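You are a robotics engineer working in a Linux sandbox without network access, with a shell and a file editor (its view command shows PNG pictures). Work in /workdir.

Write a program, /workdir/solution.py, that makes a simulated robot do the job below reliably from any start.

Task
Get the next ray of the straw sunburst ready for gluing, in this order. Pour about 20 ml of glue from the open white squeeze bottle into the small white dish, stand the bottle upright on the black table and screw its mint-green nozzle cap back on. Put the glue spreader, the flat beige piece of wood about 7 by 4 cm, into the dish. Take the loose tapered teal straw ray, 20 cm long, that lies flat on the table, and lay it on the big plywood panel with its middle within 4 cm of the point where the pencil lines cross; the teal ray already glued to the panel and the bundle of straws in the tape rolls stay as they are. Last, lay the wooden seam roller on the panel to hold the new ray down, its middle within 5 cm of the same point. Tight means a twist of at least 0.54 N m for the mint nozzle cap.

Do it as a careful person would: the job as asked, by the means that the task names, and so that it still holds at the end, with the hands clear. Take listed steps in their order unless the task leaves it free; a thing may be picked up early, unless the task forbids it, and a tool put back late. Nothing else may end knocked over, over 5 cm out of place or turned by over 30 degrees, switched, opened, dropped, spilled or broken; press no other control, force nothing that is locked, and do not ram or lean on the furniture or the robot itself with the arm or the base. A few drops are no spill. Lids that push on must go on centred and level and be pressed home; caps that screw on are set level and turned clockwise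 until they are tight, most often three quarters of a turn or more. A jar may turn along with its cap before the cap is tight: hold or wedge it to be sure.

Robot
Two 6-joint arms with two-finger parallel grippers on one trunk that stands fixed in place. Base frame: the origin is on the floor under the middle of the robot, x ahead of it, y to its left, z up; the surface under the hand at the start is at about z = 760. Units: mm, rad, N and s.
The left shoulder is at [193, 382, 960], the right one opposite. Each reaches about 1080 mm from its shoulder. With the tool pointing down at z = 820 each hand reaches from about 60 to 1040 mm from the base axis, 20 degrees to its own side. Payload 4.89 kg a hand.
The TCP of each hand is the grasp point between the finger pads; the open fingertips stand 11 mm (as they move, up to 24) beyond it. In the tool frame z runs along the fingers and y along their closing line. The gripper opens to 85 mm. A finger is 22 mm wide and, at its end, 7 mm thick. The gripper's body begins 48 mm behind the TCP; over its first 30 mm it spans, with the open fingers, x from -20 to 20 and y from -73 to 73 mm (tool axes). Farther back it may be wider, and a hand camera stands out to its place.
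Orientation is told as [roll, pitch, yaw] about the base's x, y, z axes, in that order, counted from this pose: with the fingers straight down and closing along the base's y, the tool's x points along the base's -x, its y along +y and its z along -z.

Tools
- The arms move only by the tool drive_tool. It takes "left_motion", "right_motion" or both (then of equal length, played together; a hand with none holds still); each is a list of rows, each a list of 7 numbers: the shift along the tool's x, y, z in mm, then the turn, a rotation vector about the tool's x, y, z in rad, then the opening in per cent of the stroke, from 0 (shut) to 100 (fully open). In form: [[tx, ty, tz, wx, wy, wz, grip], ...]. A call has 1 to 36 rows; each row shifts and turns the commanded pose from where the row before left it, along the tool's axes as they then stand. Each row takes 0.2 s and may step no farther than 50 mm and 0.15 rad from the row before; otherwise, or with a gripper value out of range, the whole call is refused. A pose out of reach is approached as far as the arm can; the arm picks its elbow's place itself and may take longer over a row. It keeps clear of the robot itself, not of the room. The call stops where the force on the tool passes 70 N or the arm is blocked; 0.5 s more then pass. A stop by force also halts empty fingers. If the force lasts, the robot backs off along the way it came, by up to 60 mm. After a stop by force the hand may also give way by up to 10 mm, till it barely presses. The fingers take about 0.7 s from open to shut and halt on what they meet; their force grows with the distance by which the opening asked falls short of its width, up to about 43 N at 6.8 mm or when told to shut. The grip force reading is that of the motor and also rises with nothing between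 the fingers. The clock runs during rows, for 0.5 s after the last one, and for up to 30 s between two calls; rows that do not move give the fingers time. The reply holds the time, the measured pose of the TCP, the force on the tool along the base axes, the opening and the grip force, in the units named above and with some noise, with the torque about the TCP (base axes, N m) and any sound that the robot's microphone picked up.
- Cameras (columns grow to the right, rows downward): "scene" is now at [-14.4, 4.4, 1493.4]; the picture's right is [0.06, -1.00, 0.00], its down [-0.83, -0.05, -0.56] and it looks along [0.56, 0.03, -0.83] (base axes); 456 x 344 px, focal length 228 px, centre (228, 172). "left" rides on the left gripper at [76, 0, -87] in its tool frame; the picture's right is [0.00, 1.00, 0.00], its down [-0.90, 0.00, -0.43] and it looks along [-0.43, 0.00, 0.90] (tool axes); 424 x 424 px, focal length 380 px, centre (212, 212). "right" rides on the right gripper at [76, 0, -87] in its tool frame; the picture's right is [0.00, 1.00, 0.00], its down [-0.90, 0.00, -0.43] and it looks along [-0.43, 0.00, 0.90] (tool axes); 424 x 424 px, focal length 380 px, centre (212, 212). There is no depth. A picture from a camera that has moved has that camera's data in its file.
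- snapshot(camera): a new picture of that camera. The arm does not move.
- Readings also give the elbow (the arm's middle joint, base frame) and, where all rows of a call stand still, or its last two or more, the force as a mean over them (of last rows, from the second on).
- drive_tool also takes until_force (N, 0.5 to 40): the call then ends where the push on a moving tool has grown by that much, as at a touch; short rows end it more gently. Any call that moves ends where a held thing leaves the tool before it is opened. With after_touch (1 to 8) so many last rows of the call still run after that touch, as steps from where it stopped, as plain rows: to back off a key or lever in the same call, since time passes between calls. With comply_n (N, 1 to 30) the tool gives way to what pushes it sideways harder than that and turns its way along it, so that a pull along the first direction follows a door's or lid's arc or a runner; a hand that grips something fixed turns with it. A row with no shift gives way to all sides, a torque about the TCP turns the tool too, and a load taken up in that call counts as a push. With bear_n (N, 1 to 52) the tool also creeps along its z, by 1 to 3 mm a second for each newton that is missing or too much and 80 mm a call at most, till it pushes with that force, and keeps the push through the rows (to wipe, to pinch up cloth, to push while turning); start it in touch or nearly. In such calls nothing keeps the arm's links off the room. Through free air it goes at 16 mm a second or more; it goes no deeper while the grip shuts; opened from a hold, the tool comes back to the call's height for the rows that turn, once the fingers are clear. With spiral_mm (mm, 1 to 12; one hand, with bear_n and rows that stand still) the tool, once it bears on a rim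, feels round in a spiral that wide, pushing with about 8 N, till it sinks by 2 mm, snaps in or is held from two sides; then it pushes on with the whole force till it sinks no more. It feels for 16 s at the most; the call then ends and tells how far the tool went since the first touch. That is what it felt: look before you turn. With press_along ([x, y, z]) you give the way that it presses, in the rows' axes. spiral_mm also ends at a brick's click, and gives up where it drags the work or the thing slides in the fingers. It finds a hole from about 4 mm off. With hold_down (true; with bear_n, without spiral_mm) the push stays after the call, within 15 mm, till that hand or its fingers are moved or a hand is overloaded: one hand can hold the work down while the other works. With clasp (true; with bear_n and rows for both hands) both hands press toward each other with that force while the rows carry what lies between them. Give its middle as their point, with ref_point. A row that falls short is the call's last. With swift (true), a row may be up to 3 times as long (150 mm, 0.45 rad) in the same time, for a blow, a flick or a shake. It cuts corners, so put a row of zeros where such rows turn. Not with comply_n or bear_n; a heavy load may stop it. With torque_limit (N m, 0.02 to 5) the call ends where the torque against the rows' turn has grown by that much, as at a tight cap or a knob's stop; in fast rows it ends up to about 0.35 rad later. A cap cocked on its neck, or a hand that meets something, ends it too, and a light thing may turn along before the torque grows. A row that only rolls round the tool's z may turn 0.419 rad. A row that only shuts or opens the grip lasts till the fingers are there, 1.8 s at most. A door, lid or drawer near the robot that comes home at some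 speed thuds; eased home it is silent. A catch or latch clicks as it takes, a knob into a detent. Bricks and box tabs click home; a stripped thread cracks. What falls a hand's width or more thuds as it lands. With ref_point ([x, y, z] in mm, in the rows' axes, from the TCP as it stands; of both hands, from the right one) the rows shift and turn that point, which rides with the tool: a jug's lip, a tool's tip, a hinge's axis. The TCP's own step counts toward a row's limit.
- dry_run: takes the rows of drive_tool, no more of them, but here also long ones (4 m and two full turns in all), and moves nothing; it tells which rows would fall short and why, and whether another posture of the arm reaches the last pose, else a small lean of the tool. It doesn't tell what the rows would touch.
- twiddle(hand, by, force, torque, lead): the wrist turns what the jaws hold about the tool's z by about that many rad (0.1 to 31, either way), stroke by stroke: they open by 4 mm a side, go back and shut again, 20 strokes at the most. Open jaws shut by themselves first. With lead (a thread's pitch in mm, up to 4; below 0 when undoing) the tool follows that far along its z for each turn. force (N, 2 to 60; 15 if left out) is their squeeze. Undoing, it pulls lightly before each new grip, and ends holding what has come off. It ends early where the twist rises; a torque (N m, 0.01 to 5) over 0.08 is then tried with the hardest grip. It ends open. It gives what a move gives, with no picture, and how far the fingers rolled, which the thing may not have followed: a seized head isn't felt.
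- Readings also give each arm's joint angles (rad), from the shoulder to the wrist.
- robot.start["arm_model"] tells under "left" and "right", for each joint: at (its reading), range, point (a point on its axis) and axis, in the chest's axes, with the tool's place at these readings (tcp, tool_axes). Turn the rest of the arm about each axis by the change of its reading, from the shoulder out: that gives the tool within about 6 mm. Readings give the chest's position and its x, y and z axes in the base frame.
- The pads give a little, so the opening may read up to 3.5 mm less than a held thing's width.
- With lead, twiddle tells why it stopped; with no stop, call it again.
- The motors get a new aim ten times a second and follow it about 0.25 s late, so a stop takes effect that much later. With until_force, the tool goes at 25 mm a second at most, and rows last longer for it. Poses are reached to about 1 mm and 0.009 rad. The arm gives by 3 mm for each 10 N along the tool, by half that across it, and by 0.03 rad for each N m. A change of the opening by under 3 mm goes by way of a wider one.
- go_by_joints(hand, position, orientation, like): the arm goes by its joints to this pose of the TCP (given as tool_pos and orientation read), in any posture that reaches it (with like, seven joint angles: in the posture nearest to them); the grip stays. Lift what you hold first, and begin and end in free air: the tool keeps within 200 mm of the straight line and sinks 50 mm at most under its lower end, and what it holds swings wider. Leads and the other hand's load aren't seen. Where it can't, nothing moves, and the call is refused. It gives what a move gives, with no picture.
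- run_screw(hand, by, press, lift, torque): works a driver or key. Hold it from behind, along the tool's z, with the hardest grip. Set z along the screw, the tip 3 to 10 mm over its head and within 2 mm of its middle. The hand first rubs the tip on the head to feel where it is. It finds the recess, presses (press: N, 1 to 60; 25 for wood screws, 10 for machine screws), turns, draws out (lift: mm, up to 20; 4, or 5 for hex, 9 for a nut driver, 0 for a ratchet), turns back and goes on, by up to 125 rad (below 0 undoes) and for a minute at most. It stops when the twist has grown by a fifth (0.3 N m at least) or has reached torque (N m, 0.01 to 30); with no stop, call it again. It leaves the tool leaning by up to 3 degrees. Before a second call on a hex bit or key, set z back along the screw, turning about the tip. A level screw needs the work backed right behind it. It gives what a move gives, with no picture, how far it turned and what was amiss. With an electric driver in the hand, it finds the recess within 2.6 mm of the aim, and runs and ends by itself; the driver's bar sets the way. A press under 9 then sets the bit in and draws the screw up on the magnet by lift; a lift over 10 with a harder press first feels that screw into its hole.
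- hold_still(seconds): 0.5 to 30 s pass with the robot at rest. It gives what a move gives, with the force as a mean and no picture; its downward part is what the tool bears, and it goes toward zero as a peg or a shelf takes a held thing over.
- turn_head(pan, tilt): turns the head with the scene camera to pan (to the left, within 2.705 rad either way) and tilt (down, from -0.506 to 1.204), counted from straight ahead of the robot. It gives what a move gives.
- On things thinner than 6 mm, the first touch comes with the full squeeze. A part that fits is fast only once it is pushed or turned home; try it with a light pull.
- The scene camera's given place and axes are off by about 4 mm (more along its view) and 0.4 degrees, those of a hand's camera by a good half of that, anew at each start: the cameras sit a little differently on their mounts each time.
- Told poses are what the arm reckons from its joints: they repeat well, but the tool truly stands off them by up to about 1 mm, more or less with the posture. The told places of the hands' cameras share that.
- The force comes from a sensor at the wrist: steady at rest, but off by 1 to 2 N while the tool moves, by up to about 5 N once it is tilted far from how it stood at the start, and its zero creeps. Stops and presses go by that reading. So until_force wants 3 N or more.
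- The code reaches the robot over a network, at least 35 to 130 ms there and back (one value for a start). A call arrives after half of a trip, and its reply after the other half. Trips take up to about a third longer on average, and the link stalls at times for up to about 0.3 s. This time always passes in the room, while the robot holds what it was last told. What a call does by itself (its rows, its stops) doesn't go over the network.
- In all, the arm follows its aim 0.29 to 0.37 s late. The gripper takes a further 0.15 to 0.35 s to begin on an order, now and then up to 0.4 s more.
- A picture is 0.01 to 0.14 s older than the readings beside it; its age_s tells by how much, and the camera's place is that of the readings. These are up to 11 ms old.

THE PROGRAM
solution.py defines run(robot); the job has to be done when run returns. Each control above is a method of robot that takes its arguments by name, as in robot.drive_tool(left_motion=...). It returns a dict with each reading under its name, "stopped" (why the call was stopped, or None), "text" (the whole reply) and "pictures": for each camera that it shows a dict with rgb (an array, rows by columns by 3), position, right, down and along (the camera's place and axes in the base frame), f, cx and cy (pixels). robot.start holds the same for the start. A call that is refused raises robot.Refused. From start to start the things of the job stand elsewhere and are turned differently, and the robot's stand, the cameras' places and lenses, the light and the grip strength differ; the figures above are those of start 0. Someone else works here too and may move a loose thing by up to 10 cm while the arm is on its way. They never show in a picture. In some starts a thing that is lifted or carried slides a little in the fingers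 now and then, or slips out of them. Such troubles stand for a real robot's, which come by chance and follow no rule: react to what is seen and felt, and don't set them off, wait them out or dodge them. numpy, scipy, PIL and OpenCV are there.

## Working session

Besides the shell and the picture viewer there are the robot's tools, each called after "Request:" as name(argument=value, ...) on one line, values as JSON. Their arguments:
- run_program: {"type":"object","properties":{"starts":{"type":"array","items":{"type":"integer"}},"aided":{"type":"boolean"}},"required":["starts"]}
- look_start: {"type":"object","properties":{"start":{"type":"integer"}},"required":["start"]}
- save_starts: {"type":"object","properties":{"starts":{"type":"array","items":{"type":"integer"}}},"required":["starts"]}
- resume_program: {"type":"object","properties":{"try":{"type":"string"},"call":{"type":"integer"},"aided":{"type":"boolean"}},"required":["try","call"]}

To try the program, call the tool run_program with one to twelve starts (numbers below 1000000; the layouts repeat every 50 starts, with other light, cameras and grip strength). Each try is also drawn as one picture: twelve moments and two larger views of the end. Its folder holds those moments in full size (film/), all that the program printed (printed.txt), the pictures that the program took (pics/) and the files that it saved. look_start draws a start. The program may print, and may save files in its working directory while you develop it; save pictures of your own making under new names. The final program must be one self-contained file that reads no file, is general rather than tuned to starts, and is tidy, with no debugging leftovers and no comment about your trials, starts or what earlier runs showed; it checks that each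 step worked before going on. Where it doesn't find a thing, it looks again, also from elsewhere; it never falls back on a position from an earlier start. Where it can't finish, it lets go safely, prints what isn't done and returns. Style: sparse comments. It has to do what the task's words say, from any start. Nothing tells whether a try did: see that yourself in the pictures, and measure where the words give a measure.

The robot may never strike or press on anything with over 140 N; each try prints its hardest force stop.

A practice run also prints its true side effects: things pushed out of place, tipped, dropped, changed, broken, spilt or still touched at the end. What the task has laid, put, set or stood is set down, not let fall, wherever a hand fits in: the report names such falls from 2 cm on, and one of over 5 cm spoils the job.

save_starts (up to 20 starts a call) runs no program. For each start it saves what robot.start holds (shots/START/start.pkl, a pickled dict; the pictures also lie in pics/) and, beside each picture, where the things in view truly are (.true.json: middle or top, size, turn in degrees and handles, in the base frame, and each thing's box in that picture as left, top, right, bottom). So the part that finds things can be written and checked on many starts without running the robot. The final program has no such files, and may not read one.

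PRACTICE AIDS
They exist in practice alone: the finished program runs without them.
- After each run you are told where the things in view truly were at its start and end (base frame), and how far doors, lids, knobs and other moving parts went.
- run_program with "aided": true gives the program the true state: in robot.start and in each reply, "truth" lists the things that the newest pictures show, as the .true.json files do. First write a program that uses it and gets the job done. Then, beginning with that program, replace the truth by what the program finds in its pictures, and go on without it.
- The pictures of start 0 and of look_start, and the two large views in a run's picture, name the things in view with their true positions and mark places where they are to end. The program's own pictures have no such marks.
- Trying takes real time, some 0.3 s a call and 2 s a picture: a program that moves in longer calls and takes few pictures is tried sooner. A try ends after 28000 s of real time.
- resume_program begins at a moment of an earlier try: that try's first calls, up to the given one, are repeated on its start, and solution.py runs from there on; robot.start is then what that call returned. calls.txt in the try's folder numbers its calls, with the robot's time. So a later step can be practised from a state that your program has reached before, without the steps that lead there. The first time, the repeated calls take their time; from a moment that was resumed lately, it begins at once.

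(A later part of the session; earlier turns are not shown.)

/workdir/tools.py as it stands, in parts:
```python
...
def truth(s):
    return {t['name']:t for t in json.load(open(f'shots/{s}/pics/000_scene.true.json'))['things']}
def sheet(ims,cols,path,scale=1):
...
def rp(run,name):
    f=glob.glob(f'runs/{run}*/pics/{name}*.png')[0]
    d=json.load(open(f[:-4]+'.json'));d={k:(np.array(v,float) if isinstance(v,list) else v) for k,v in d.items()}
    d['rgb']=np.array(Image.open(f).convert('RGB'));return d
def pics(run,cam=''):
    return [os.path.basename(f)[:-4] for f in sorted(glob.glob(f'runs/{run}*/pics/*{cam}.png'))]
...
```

View /workdir/tmp/a.png

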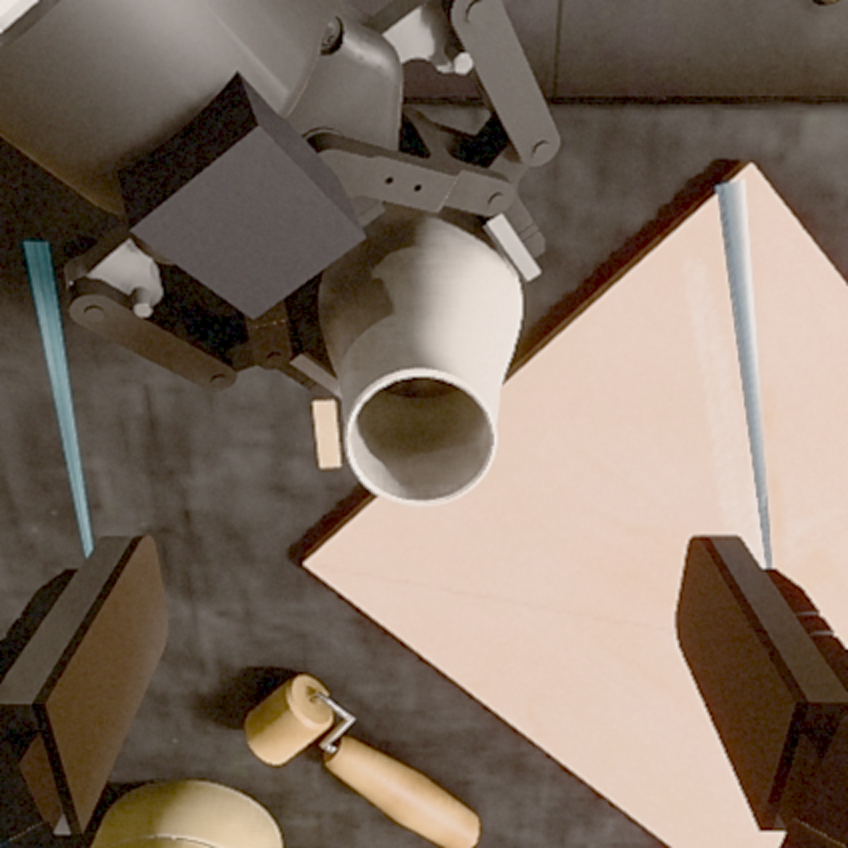

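```bash
cd /workdir; ls; cat kin.py base.py
```

```text
base.py
e1.py
e2.py
e3.py
e4.py
e5.py
e6.py
kin.py
level_proto.py
pics
pour0.py
runs
shots
solution.py
start0
t.py
tmp
tools.py
import numpy as np
Z=np.array([0,0,1.])
LO=np.array([-2.967,-1.658,.035,-1.152,-2.967,-3.054]);HI=np.array([2.967,1.955,2.862,4.765,2.967,3.054])
def ik(hand,p,R,flip=False):
    s=-1 if hand=='left' else 1
    base=np.array([60,-420.*s,960]);tz=R[:,2]
    P5=p-242*tz;d=P5-base;r=np.hypot(d[0],d[1])
    if r<140:return None
    th=np.arctan2(d[1],d[0])-np.arcsin(s*134/r)
    h=np.array([np.cos(th),np.sin(th),0]);n=np.cross(Z,h)
    a=np.cross(tz,n);sn=np.linalg.norm(a);a/=sn
    if flip:a=-a
    P4=P5-100*a-s*134*n
    u,v=(P4-base)@h,(P4-base)[2]
    c=(u*u+v*v-425**2-392**2)/(2*425*392)
    if abs(c)>1:return None
    q3=np.arccos(c);q2=np.arctan2(u,v)-np.arctan2(392*np.sin(q3),425+392*c)
    phi=np.arctan2(-a[2],a@h);q4=(q2+q3-phi+1.335)%(2*np.pi)-1.335
    q5=np.arctan2(sn*(-1 if flip else 1),s*tz@n)
    q6=np.arctan2(s*np.cross(-a,R[:,0])@tz,-a@R[:,0])
    el=base+425*(np.sin(q2)*h+np.cos(q2)*Z)
    return np.array([s*th,q2,q3,q4,q5,q6]),dict(P5=P5,P4=P4,W1=P4+s*134*n,el=el,base=base,n=n*s)
def fk(hand,q):
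    from scipy.spatial.transform import Rotation as Rot
    s=-1 if hand=='left' else 1
    th=s*q[0];h=np.array([np.cos(th),np.sin(th),0]);n=np.cross(Z,h)
    phi=q[1]+q[2]-q[3];a=np.cos(phi)*h-np.sin(phi)*Z
    P5=np.array([60,-420.*s,960])+425*(np.sin(q[1])*h+np.cos(q[1])*Z)+392*(np.sin(q[1]+q[2])*h+np.cos(q[1]+q[2])*Z)+s*134*n+100*a
    tz=np.cos(q[4])*s*n+np.sin(q[4])*np.cross(n,a)
    tx=-a*np.cos(q[5])+s*np.sin(q[5])*np.cross(tz,-a)
    return P5+242*tz,np.c_[tx,np.cross(tz,tx),tz]
import numpy as np
import cv2
from scipy.spatial.transform import Rotation as Rot

DOWN = np.diag([-1.0, 1.0, -1.0])
Z = np.array([0.0, 0.0, 1.0])
def V(*a): return np.array(a, float)
def unit(v): return np.asarray(v, float) / np.linalg.norm(v)
def turn(axis, a): return Rot.from_rotvec(unit(axis) * a).as_matrix()
def rotvec(R): return Rot.from_matrix(R).as_rotvec()
def rpy_of(R): return Rot.from_matrix(R @ DOWN).as_euler('xyz')
def tool(yaw, lean=0.0):
    """lean>0 swings the fingers from straight down toward the heading yaw; camera on the rear/under side"""
    return turn(Z, yaw) @ turn([0, 1, 0], -lean) @ DOWN

class Bot:
    def __init__(s, robot):
        s.r = robot; s.last = robot.start
        s.grip = {h: min(100., s.last[h + '_opening'] / .85) for h in ('left', 'right')}
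    def pose(s, h):
        return V(*s.last[h + '_tool_pos']), Rot.from_euler('xyz', s.last[h + '_orientation']).as_matrix() @ DOWN
    def call(s, name, **k):
        r = getattr(s.r, name)(**k)
        if 'left_tool_pos' in r: s.last = r
        if r.get('stopped'): print('STOP', name, r['stopped'])
        return r
    def rows(s, h, way, step=40., ang=.12, grip=None):
        p, R = s.pose(h); out = []
        if grip is not None: s.grip[h] = grip
        for p1, R1 in way:
            p1 = V(*p1); R1 = R if R1 is None else R1
            w = rotvec(R.T @ R1)
            n = max(1, int(np.ceil(max(np.linalg.norm(p1 - p) / step, np.linalg.norm(w) / ang))))
            d = (p1 - p) / n; dR = Rot.from_rotvec(w / n).as_matrix()
            for i in range(n):
                out.append([*map(float, R.T @ d), *map(float, w / n), float(s.grip[h])]); R = R @ dR
            p = p1
        return out
    def go(s, h, way, step=40., ang=.12, grip=None, **k):
        rows = s.rows(h, way, step, ang, grip)
        for i in range(0, len(rows), 36):
            r = s.call('drive_tool', **{h + '_motion': rows[i:i + 36]}, **k)
            if r['stopped']: break
        return r
    def set_grip(s, h, g, n=1):
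        s.grip[h] = g
        return s.call('drive_tool', **{h + '_motion': [[0, 0, 0, 0, 0, 0, float(g)]] * n})
    def snap(s, c):
        return s.call('snapshot', camera=c)['pictures'][c]
    def show(s, h, tag=''):
        l = s.last
        print(tag, 't', l['time'], *[l[h + '_' + k] for k in ('tool_pos', 'orientation', 'wrist_force', 'torque', 'opening', 'grip_force')])
def cam_pose(target, dist, yaw, lean):
    R = tool(yaw, lean)
    al = R @ V(-.43, 0, .903)
    return V(*target) - dist * al - R @ V(76, 0, -87), R
def side(yaw, al): return tool(yaw, np.pi / 2 - al) @ turn(Z, np.pi)
def joints(b, h): return np.delete(V(*b.last[h + '_joint angles']), 2)
def jway(h, q0, q1):
    n = int(np.abs(q1 - q0).max() / .08) + 1
    return [fk(h, q0 + (q1 - q0) * k / n) for k in range(1, n + 1)]
def jgo(b, h, p, R, **k):
    q0 = joints(b, h); q1 = ik(h, V(*p), R)[0]
    w = jway(h, q0, q1); w[-1] = (V(*p), R)
    return b.go(h, w, step=48, ang=.145, **k)
def look_pose(h, target, d, dist):
    d = unit(d); best = None
    x0 = unit(np.cross(d, Z)) if abs(d[2]) < .99 else V(0, 1, 0)
    for roll in np.radians(np.arange(0, 360, 15)):
        y = turn(d, roll) @ x0; dn = np.cross(d, y)
        R = np.c_[-.903 * dn - .43 * d, y, -.43 * dn + .903 * d]
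        R = Rot.from_matrix(R).as_matrix()
        p = V(*target) - dist * d - R @ V(76, 0, -87)
        r = ik(h, p, R)
        if r is None: continue
        q = r[0]; m = min((q - LO).min(), (HI - q).min(), q[4] - .1, .6) - .05 * abs(q[5])
        if best is None or m > best[0]: best = (m, p, R, q, r[1])
    return best
def tr(r, name):
    return [t for t in r['truth'] if t['name'] == name]
```

```bash
cd /workdir; cat tools.py pour0.py e3.py e5.py e6.py e2.py level_proto.py
```

```text
import pickle,json,numpy as np,cv2
from PIL import Image
def load(s): return pickle.load(open(f'shots/{s}/start.pkl','rb'))
def truth(s):
    return {t['name']:t for t in json.load(open(f'shots/{s}/pics/000_scene.true.json'))['things']}
def sheet(ims,cols,path,scale=1):
    ims=[cv2.resize(np.ascontiguousarray(i),None,fx=scale,fy=scale,interpolation=cv2.INTER_CUBIC) if scale!=1 else i for i in ims]
    h=max(i.shape[0] for i in ims);w=max(i.shape[1] for i in ims)
    rows=(len(ims)+cols-1)//cols
    o=np.zeros((rows*h,cols*w,3),np.uint8)
    for k,i in enumerate(ims):
        if i.ndim==2:i=np.dstack([i]*3)
        o[k//cols*h:k//cols*h+i.shape[0],k%cols*w:k%cols*w+i.shape[1]]=i
    Image.fromarray(o).save(path)
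import glob,os
def rp(run,name):
    f=glob.glob(f'runs/{run}*/pics/{name}*.png')[0]
    d=json.load(open(f[:-4]+'.json'));d={k:(np.array(v,float) if isinstance(v,list) else v) for k,v in d.items()}
    d['rgb']=np.array(Image.open(f).convert('RGB'));return d
def pics(run,cam=''):
    return [os.path.basename(f)[:-4] for f in sorted(glob.glob(f'runs/{run}*/pics/*{cam}.png'))]
def proj(p,X):
    d=np.asarray(X,float)-p['position'];z=d@p['along']
    return np.stack([p['cx']+p['f']*(d@p['right'])/z,p['cy']+p['f']*(d@p['down'])/z],-1)
def unproj(p,u,v,z):
    d=p['along']+np.multiply.outer((np.asarray(u)-p['cx'])/p['f'],p['right'])+np.multiply.outer((np.asarray(v)-p['cy'])/p['f'],p['down'])
    return p['position']+d*((z-p['position'][2])/d[...,2])[...,None]
def rect(p,c,z,half,res):
    g=np.arange(-half,half,res)+res/2
    X,Y=np.meshgrid(c[0]-g,c[1]-g,indexing='ij')
    uv=proj(p,np.stack([X,Y,0*X+z],-1)).astype(np.float32)-.5
    return cv2.remap(p['rgb'],uv[...,0],uv[...,1],cv2.INTER_CUBIC)
def stretch(im,lo=120):
    return np.clip((im.astype(float)-lo)*255/(255-lo),0,255).astype(np.uint8)
AL = np.radians(25); GH = 40
def pour_pose(L, psi, th):
    Rb = turn(Z, psi) @ turn([0, 1, 0], th)
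    return V(*L) + Rb @ V(-17, 0, GH - 146), Rb @ side(0, AL)
PROF = np.array([(0,28),(10,31.5),(20,34),(35,35.5),(45,35),(55,33),(70,29.5),(90,25.3),(110,21.7),(128,18.5),(132,17.3),(146,17.3)])
def lip_h(th):
    drop = (146 - PROF[:, 0]) * np.cos(th) + (PROF[:, 1] - 17) * np.sin(th)
    return max(drop.max(), 0) + 27 + 15
def tt(b, cam, *names):
    r = b.r.snapshot(camera=cam)
    for n in names:
        print('   ', n, [{k: v for k, v in x.items() if k not in ('name', 'box', 'size', 'corners')} for x in tr(r, n)])
    return r
AL = np.radians(25); GH = 40
def pour_pose(L, psi, th):
    Rb = turn(Z, psi) @ turn([0, 1, 0], th)
    return V(*L) + Rb @ V(-17, 0, GH - 146), Rb @ side(0, AL)
PROF = np.array([(0,28),(10,31.5),(20,34),(35,35.5),(45,35),(55,33),(70,29.5),(90,25.3),(110,21.7),(128,18.5),(132,17.3),(146,17.3)])
def lip_h(th):
    drop = (146 - PROF[:, 0]) * np.cos(th) + (PROF[:, 1] - 17) * np.sin(th)
    return max(drop.max(), 0) + 27 + 15
def run(robot):
    b = Bot(robot)
    T = {t['name']: t for t in robot.start['truth']}
    B = V(*T['white glue bottle']['centre'][:2], 760 + GH); D = V(*T['white glue dish']['centre'][:2], 760)
    yaw = np.radians(-42); R = side(yaw, AL); hd = V(np.cos(yaw), np.sin(yaw), 0)
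    jgo(b, 'left', B - 90 * hd + V(0, 0, 150), R); b.show('left')
    b.go('left', [(B - 90 * hd + V(0, 0, 10), R)], step=25); b.show('left'); b.snap('left')
    b.go('left', [(B, R)], step=15); b.show('left'); b.snap('left')
    r = b.call('hold_still', seconds=1.5); print(r['left_mean force'])
    b.set_grip('left', 0, 2); b.show('left'); b.snap('left')
    b.go('left', [(B + V(0, 0, 40), R)], step=10); b.show('left')
    r = b.call('hold_still', seconds=1.5); print(r['left_mean force']); b.snap('left')
    m, p, Rr, q, _ = look_pose('right', D + V(0, 0, 35), V(.26, .97, -.8), 350)
    jgo(b, 'right', p + V(-20, -40, 60), Rr); b.go('right', [(p, Rr)]); b.show('right'); b.snap('right')
    psi = np.radians(-25)
    def L(th): return D + V(0, 0, lip_h(np.radians(th))) - 8 * V(np.cos(psi), np.sin(psi), 0)
    b.go('left', [pour_pose(L(t), psi, np.radians(t)) for t in (0, 10, 20, 30, 40)], step=15, ang=.06); b.show('left')
    for t in range(44, 93, 4):
        b.go('left', [pour_pose(L(t), psi, np.radians(t))], step=15, ang=.04)
        r = b.call('hold_still', seconds=1.5)
        r2 = b.r.snapshot(camera='right')
        print(t, r['time'], r['left_mean force'], r['left_torque'], r['left_opening'], [{k: v for k, v in x.items() if k not in ('name', 'box', 'size')} for x in tr(r2, 'white glue bottle') + tr(r2, 'white glue dish')[:t > 88]])
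    b.go('left', [pour_pose(L(t), psi, np.radians(t)) for t in (80, 60, 40, 20, 0)], step=25, ang=.1); b.show('left'); b.snap('right')
def tt(b, cam, *names):
    r = b.r.snapshot(camera=cam)
    for n in names:
        print('   ', n, [{k: v for k, v in x.items() if k not in ('name', 'box', 'size', 'corners')} for x in tr(r, n)])
    return r
def run(robot):
    b = Bot(robot)
    B = V(491, 637, 800); S = V(515, 75, 800); C = V(510, 470, 760)
    yaw = np.radians(-42); R = side(yaw, AL); hd = V(np.cos(yaw), np.sin(yaw), 0)
    b.go('right', [((400, -250, 1050), tool(0))])
    jgo(b, 'left', B - 90 * hd + V(0, 0, 150), R)
    b.go('left', [(B - 90 * hd + V(0, 0, 10), R)], step=30)
    b.go('left', [(B, R)], step=15)
    b.set_grip('left', 0, 1)
    yaw = np.radians(-90); R2 = side(yaw, AL); hd = V(np.cos(yaw), np.sin(yaw), 0)
    b.go('left', [(B + V(0, 0, 100), R), (S + V(0, 0, 100), R2), (S + V(0, 0, 8), R2)], step=25); b.show('left')
    b.go('left', [(S - V(0, 0, 6), R2)], step=2, until_force=4); b.show('left')
    b.set_grip('left', 100, 1); b.show('left')
    b.go('left', [(S - 70 * hd + V(0, 0, 10), R2), (S - 100 * hd + V(0, 0, 200), R2)], step=25)
    r = tt(b, 'left', 'white glue bottle')
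    S[:2] = tr(r, 'white glue bottle')[0]['centre'][:2]
    jgo(b, 'left', S + V(0, 0, 190), tool(0)); b.snap('left')
    yaw = np.radians(35); R = tool(yaw, np.radians(55)); hd = V(np.cos(yaw), np.sin(yaw), 0); G = S - 6 * R[:, 2]
    b.go('left', [(C + V(0, 0, 250), tool(0))])
    jgo(b, 'right', G - 80 * hd + V(0, 0, 100), R); b.show('right')
    b.go('right', [(G - 80 * hd, R)], step=25); b.snap('right')
    b.go('right', [(G, R)], step=15); b.show('right')
    b.set_grip('right', 0, 1); b.show('right')
    b.go('left', [(S + V(0, 0, 210), tool(0)), (S + V(0, 0, 170), tool(0))]); r = tt(b, 'left', 'white glue bottle')
    S[:2] = tr(r, 'white glue bottle')[0]['centre'][:2]
    b.go('left', [(S + V(0, 0, 210), tool(0)), (C + V(0, 0, 250), tool(0)), (C + V(0, 0, 90), tool(0))], grip=75); b.snap('left')
    b.go('left', [(C + V(0, 0, 26), tool(0))], step=15); b.snap('left')
    b.set_grip('left', 0, 1); b.show('left'); b.snap('left')
    b.go('left', [(C + V(0, 0, 230), tool(0)), (S + V(0, 0, 190), tool(np.radians(100))), (S + V(0, 0, 145), tool(np.radians(100)))], step=30); b.show('left')
    tt(b, 'left', 'white glue bottle', 'mint nozzle cap'); b.snap('scene')
    r = b.go('left', [(S + V(0, 0, 110), tool(np.radians(100)))], step=2, until_force=5); b.show('left'); b.show('right'); print(b.last['left_joint angles'])
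    tt(b, 'left', 'white glue bottle', 'mint nozzle cap')
    for i in range(10):
        r = b.call('drive_tool', left_motion=[[0, 0, 0, 0, 0, .1, 0]] * 4, bear_n=6, torque_limit=.5); b.show('left'); print('      ', r['right_torque'], r['text'].split('time:')[0], [k for k in r if 'sound' in k or 'heard' in k])
        tt(b, 'left', 'white glue bottle', 'mint nozzle cap')
        if r['stopped']: break

def run(robot):
    b = Bot(robot); b.grip['left'] = 0; b.grip['right'] = 0
    def screw(n, a):
        for i in range(n):
            r = b.call('drive_tool', left_motion=[[0, 0, 0, 0, 0, a, 0]] * 3, bear_n=5, torque_limit=.3); b.show('left'); print('      ', r['right_torque'], r['text'].split('time:')[0])
            if r['stopped']: return True
    if not screw(3, .1):
        b.set_grip('left', 65); b.show('left')
        b.call('drive_tool', left_motion=[[0, 0, 0, 0, 0, -.4, 65]] * 12); b.show('left')
        tt(b, 'left', 'mint nozzle cap')
        b.set_grip('left', 0); b.show('left')
        screw(14, .1)
    tt(b, 'left', 'white glue bottle', 'mint nozzle cap')
    for i in range(12):
        r = b.call('drive_tool', left_motion=[[0, 0, 0, 0, 0, .02, 0]] * 2); b.show('left'); print('      ', r['right_torque'], r['text'].split('time:')[0])
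        if i % 3 == 2: tt(b, 'left', 'white glue bottle', 'mint nozzle cap')
def tr(r, name):
    return [t for t in r['truth'] if t['name'] == name]
def run(robot):
    b = Bot(robot)
    for i in range(40):
        r = b.call('hold_still', seconds=2 if i < 30 else 10); print(r['time'], r['left_mean force'], r['left_torque'], r['right_mean force'])
    b.go('right', [((570, -78, 830), tool(0))], grip=25)
    b.snap('right')
    b.go('right', [((570, -78, 795), tool(0))]); b.show('right')
    r = b.go('right', [((570, -78, 770), tool(0))], step=3, until_force=4); b.show('right'); print(r['text'][:300])
    b.snap('right')
    for g in (18, 12, 8, 4, 0):
        b.set_grip('right', g, 2); b.show('right'); b.snap('right'); print(tr(b.r.snapshot(camera='scene'), 'cut teal ray') if g == 0 else '')
    p, R = b.pose('right')
    r = b.go('right', [(p + V(0, 0, 40), R)], step=10); b.show('right'); b.snap('right'); print(tr(r, 'cut teal ray'))
from tools import *
from scipy.ndimage import map_coordinates,gaussian_filter1d
from scipy.optimize import least_squares
def samp(p,X):
    uv=proj(p,X);g=p['rgb'].astype(float).mean(2)
    return map_coordinates(g,[uv[...,1]-.5,uv[...,0]-.5],order=1,mode='nearest')
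def edge(p,c,z,r0,r1,ph,sign):
    r=np.arange(r0,r1,.1)
    X=np.stack([c[0]+np.outer(np.cos(ph),r),c[1]+np.outer(np.sin(ph),r),np.full((len(ph),len(r)),z)],-1)
    g=gaussian_filter1d(gaussian_filter1d(samp(p,X),4,axis=1,order=1),1,axis=0)*sign
    k=g.argmax(1);return X[np.arange(len(ph)),k],g.max(1),r[k]
def circ(P):
    f=lambda a:np.hypot(P[:,0]-a[0],P[:,1]-a[1])-a[2]
    return least_squares(f,[720,650,45],loss='soft_l1',f_scale=.3).x
ph=np.radians(np.arange(0,360,3))
p=rp('007','019');c=circ(edge(p,(717,652),786.5,42,53,ph,-1)[0]);print(c)
zs=np.arange(764,790,.1);phs=np.radians(np.arange(-10,170,1.))
ims=[]
for run,n in [('007',n) for n in ('019','059','063')]+[('008',n) for n in pics('008','right')]:
    p=rp(run,n);r=36.5+(zs-771.5)*.5
    X=np.stack([c[0]+np.outer(r,np.cos(phs)),c[1]+np.outer(r,np.sin(phs)),zs[:,None]+0*phs],-1)
    g=samp(p,X);ims.append(stretch(g[::-1,::-1],110).repeat(1,1))
    o=[]
    for a,b in((25,45),(45,65),(90,110),(110,130)):
        m=g[:,a+10:b+10].mean(1);d=-gaussian_filter1d(m,4,order=1);d[zs>783]=0;k=d.argmax();o.append('%.1f(%2.0f)'%(zs[k],d[k]*10))
    print(run,n,*o)
sheet(ims,8,'tmp/a.png',1.3)
```

View /workdir/start0/pics/000_scene.png

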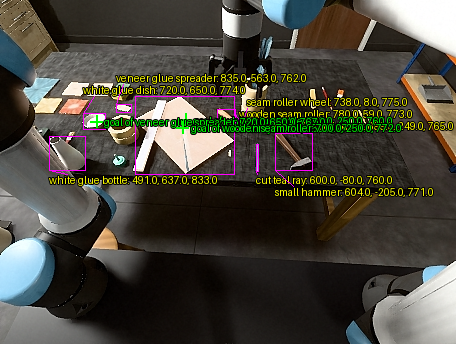

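```bash
cd /workdir
python -c "
from tools import *
T=truth(0)
for k,t in T.items(): print(k,{a:b for a,b in t.items() if a not in('name','box')})
" | cut -c1-330; ls runs; ls runs/004*/pics | head -40
```

```text
white glue bottle {'centre': [491.0, 637.0, 833.0], 'size': [71.0, 71.0, 146.0], 'yaw': 23.0, 'tilt': 0, 'foot_top_z': [760.0, 906.0]}
white glue dish {'centre': [720.0, 650.0, 774.0], 'size': [94.0, 92.0, 27.0], 'yaw': 90.0, 'tilt': 0, 'foot_top_z': [760.0, 787.0]}
black work table {'top': [760.0, 250.0, 760.0], 'size': [1800.0, 580.0], 'yaw': 90.0}
veneer glue spreader {'centre': [835.0, 563.0, 762.0], 'size': [68.0, 32.0, 4.0], 'yaw': 73.0, 'tilt': 0, 'foot_top_z': [760.0, 764.0]}
cut teal ray {'centre': [600.0, -80.0, 760.0], 'corners': [[500.0, -80.0, 760.0], [700.0, -85.0, 760.0], [700.0, -84.0, 760.0], [500.0, -71.0, 760.0]], 'top_z': 760.0, 'own_corners': [[700.0, -84.0, 760.0], [500.0, -71.0, 760.0], [500.0, -80.0, 760.0], [700.0, -85.0, 760.0]], 'lies_open': 1.0}
pencilled plywood panel {'centre': [699.0, 249.0, 765.0], 'size': [250.0, 402.0, 9.0], 'yaw': 135.0, 'tilt': 0, 'foot_top_z': [760.0, 769.0]}
wooden seam roller {'centre': [780.0, 59.0, 773.0], 'size': [38.0, 137.0, 26.0], 'yaw': 135.0, 'tilt': 1, 'foot_top_z': [759.0, 788.0]}
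veneer slip {'centre': [584.0, 34.0, 760.0], 'size': [9.0, 32.0, 1.0], 'yaw': 92.0, 'tilt': 0, 'foot_top_z': [760.0, 761.0]}
press platen {'centre': [585.0, 985.0, 858.0], 'moves': 'slides', 'axis': [0.0, 0.0, -1.0], 'now': 0.0, 'shut_open': [0.0, 58.0]}
seam roller wheel {'centre': [738.0, 8.0, 775.0], 'moves': 'turns', 'axis': [-0.71, 0.71, 0.0], 'pivot': [738.0, 8.0, 775.0], 'now': -1.4, 'shut_open': [0.0, 360.0]}
small hammer {'centre': [604.0, -205.0, 771.0], 'size': [187.0, 86.0, 24.0], 'yaw': 28.0, 'tilt': 1, 'foot_top_z': [757.0, 784.0]}
004_start0
005_start0
006_start0
007_start0
008_start0
009_start0
010_start0
000_left.json
000_left.png
000_right.json
000_right.png
000_scene.json
000_scene.png
002_left.json
002_left.png
007_left.json
007_left.png
009_left.json
009_left.png
012_left.json
012_left.png
015_left.json
015_left.png
017_left.json
017_left.png
020_left.json
020_left.png
024_left.json
024_left.png
028_right.json
028_right.png
030_right.json
030_right.png
033_right.json
033_right.png
034_scene.json
034_scene.png
```

```bash
cd /workdir; python -c "
from tools import *
ns=[n for n in pics('004') if 'scene' not in n]
print(ns)
sheet([rp('004',n)['rgb'] for n in ns[1:]],4,'tmp/a.png')
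for n in ns: p=rp('004',n);print(n,p['position'].round(),p['along'].round(2),p['f'])
"
```

```text
['000_left', '000_right', '002_left', '007_left', '009_left', '012_left', '015_left', '017_left', '020_left', '024_left', '028_right', '030_right', '033_right']
000_left [ 225.  775. 1210.] [ 0.43  0.   -0.9 ] 380.0
000_right [ 399.    6. 1219.] [ 0.43  0.   -0.9 ] 380.0
002_left [ 374.  600. 1188.] [ 0.43  0.   -0.9 ] 380.0
007_left [ 490.  637. 1106.] [ 0.01 -0.   -1.  ] 380.0
009_left [ 490.  395. 1009.] [-0.    0.81 -0.59] 380.0
012_left [509. 309. 907.] [-0.    0.81 -0.59] 380.0
015_left [510. 471. 990.] [ 0.01 -0.   -1.  ] 380.0
017_left [ 719.  651. 1001.] [ 0. -0. -1.] 380.0
020_left [ 768.  611. 1111.] [ 0.01  0.   -1.  ] 380.0
024_left [ 699.  251. 1019.] [ 0.01  0.   -1.  ] 380.0
028_right [ 600.  -80. 1041.] [ 0. -0. -1.] 380.0
030_right [470. -81. 888.] [ 0.43 -0.   -0.9 ] 380.0
033_right [ 659.   51. 1006.] [ 0.43 -0.   -0.9 ] 380.0
```

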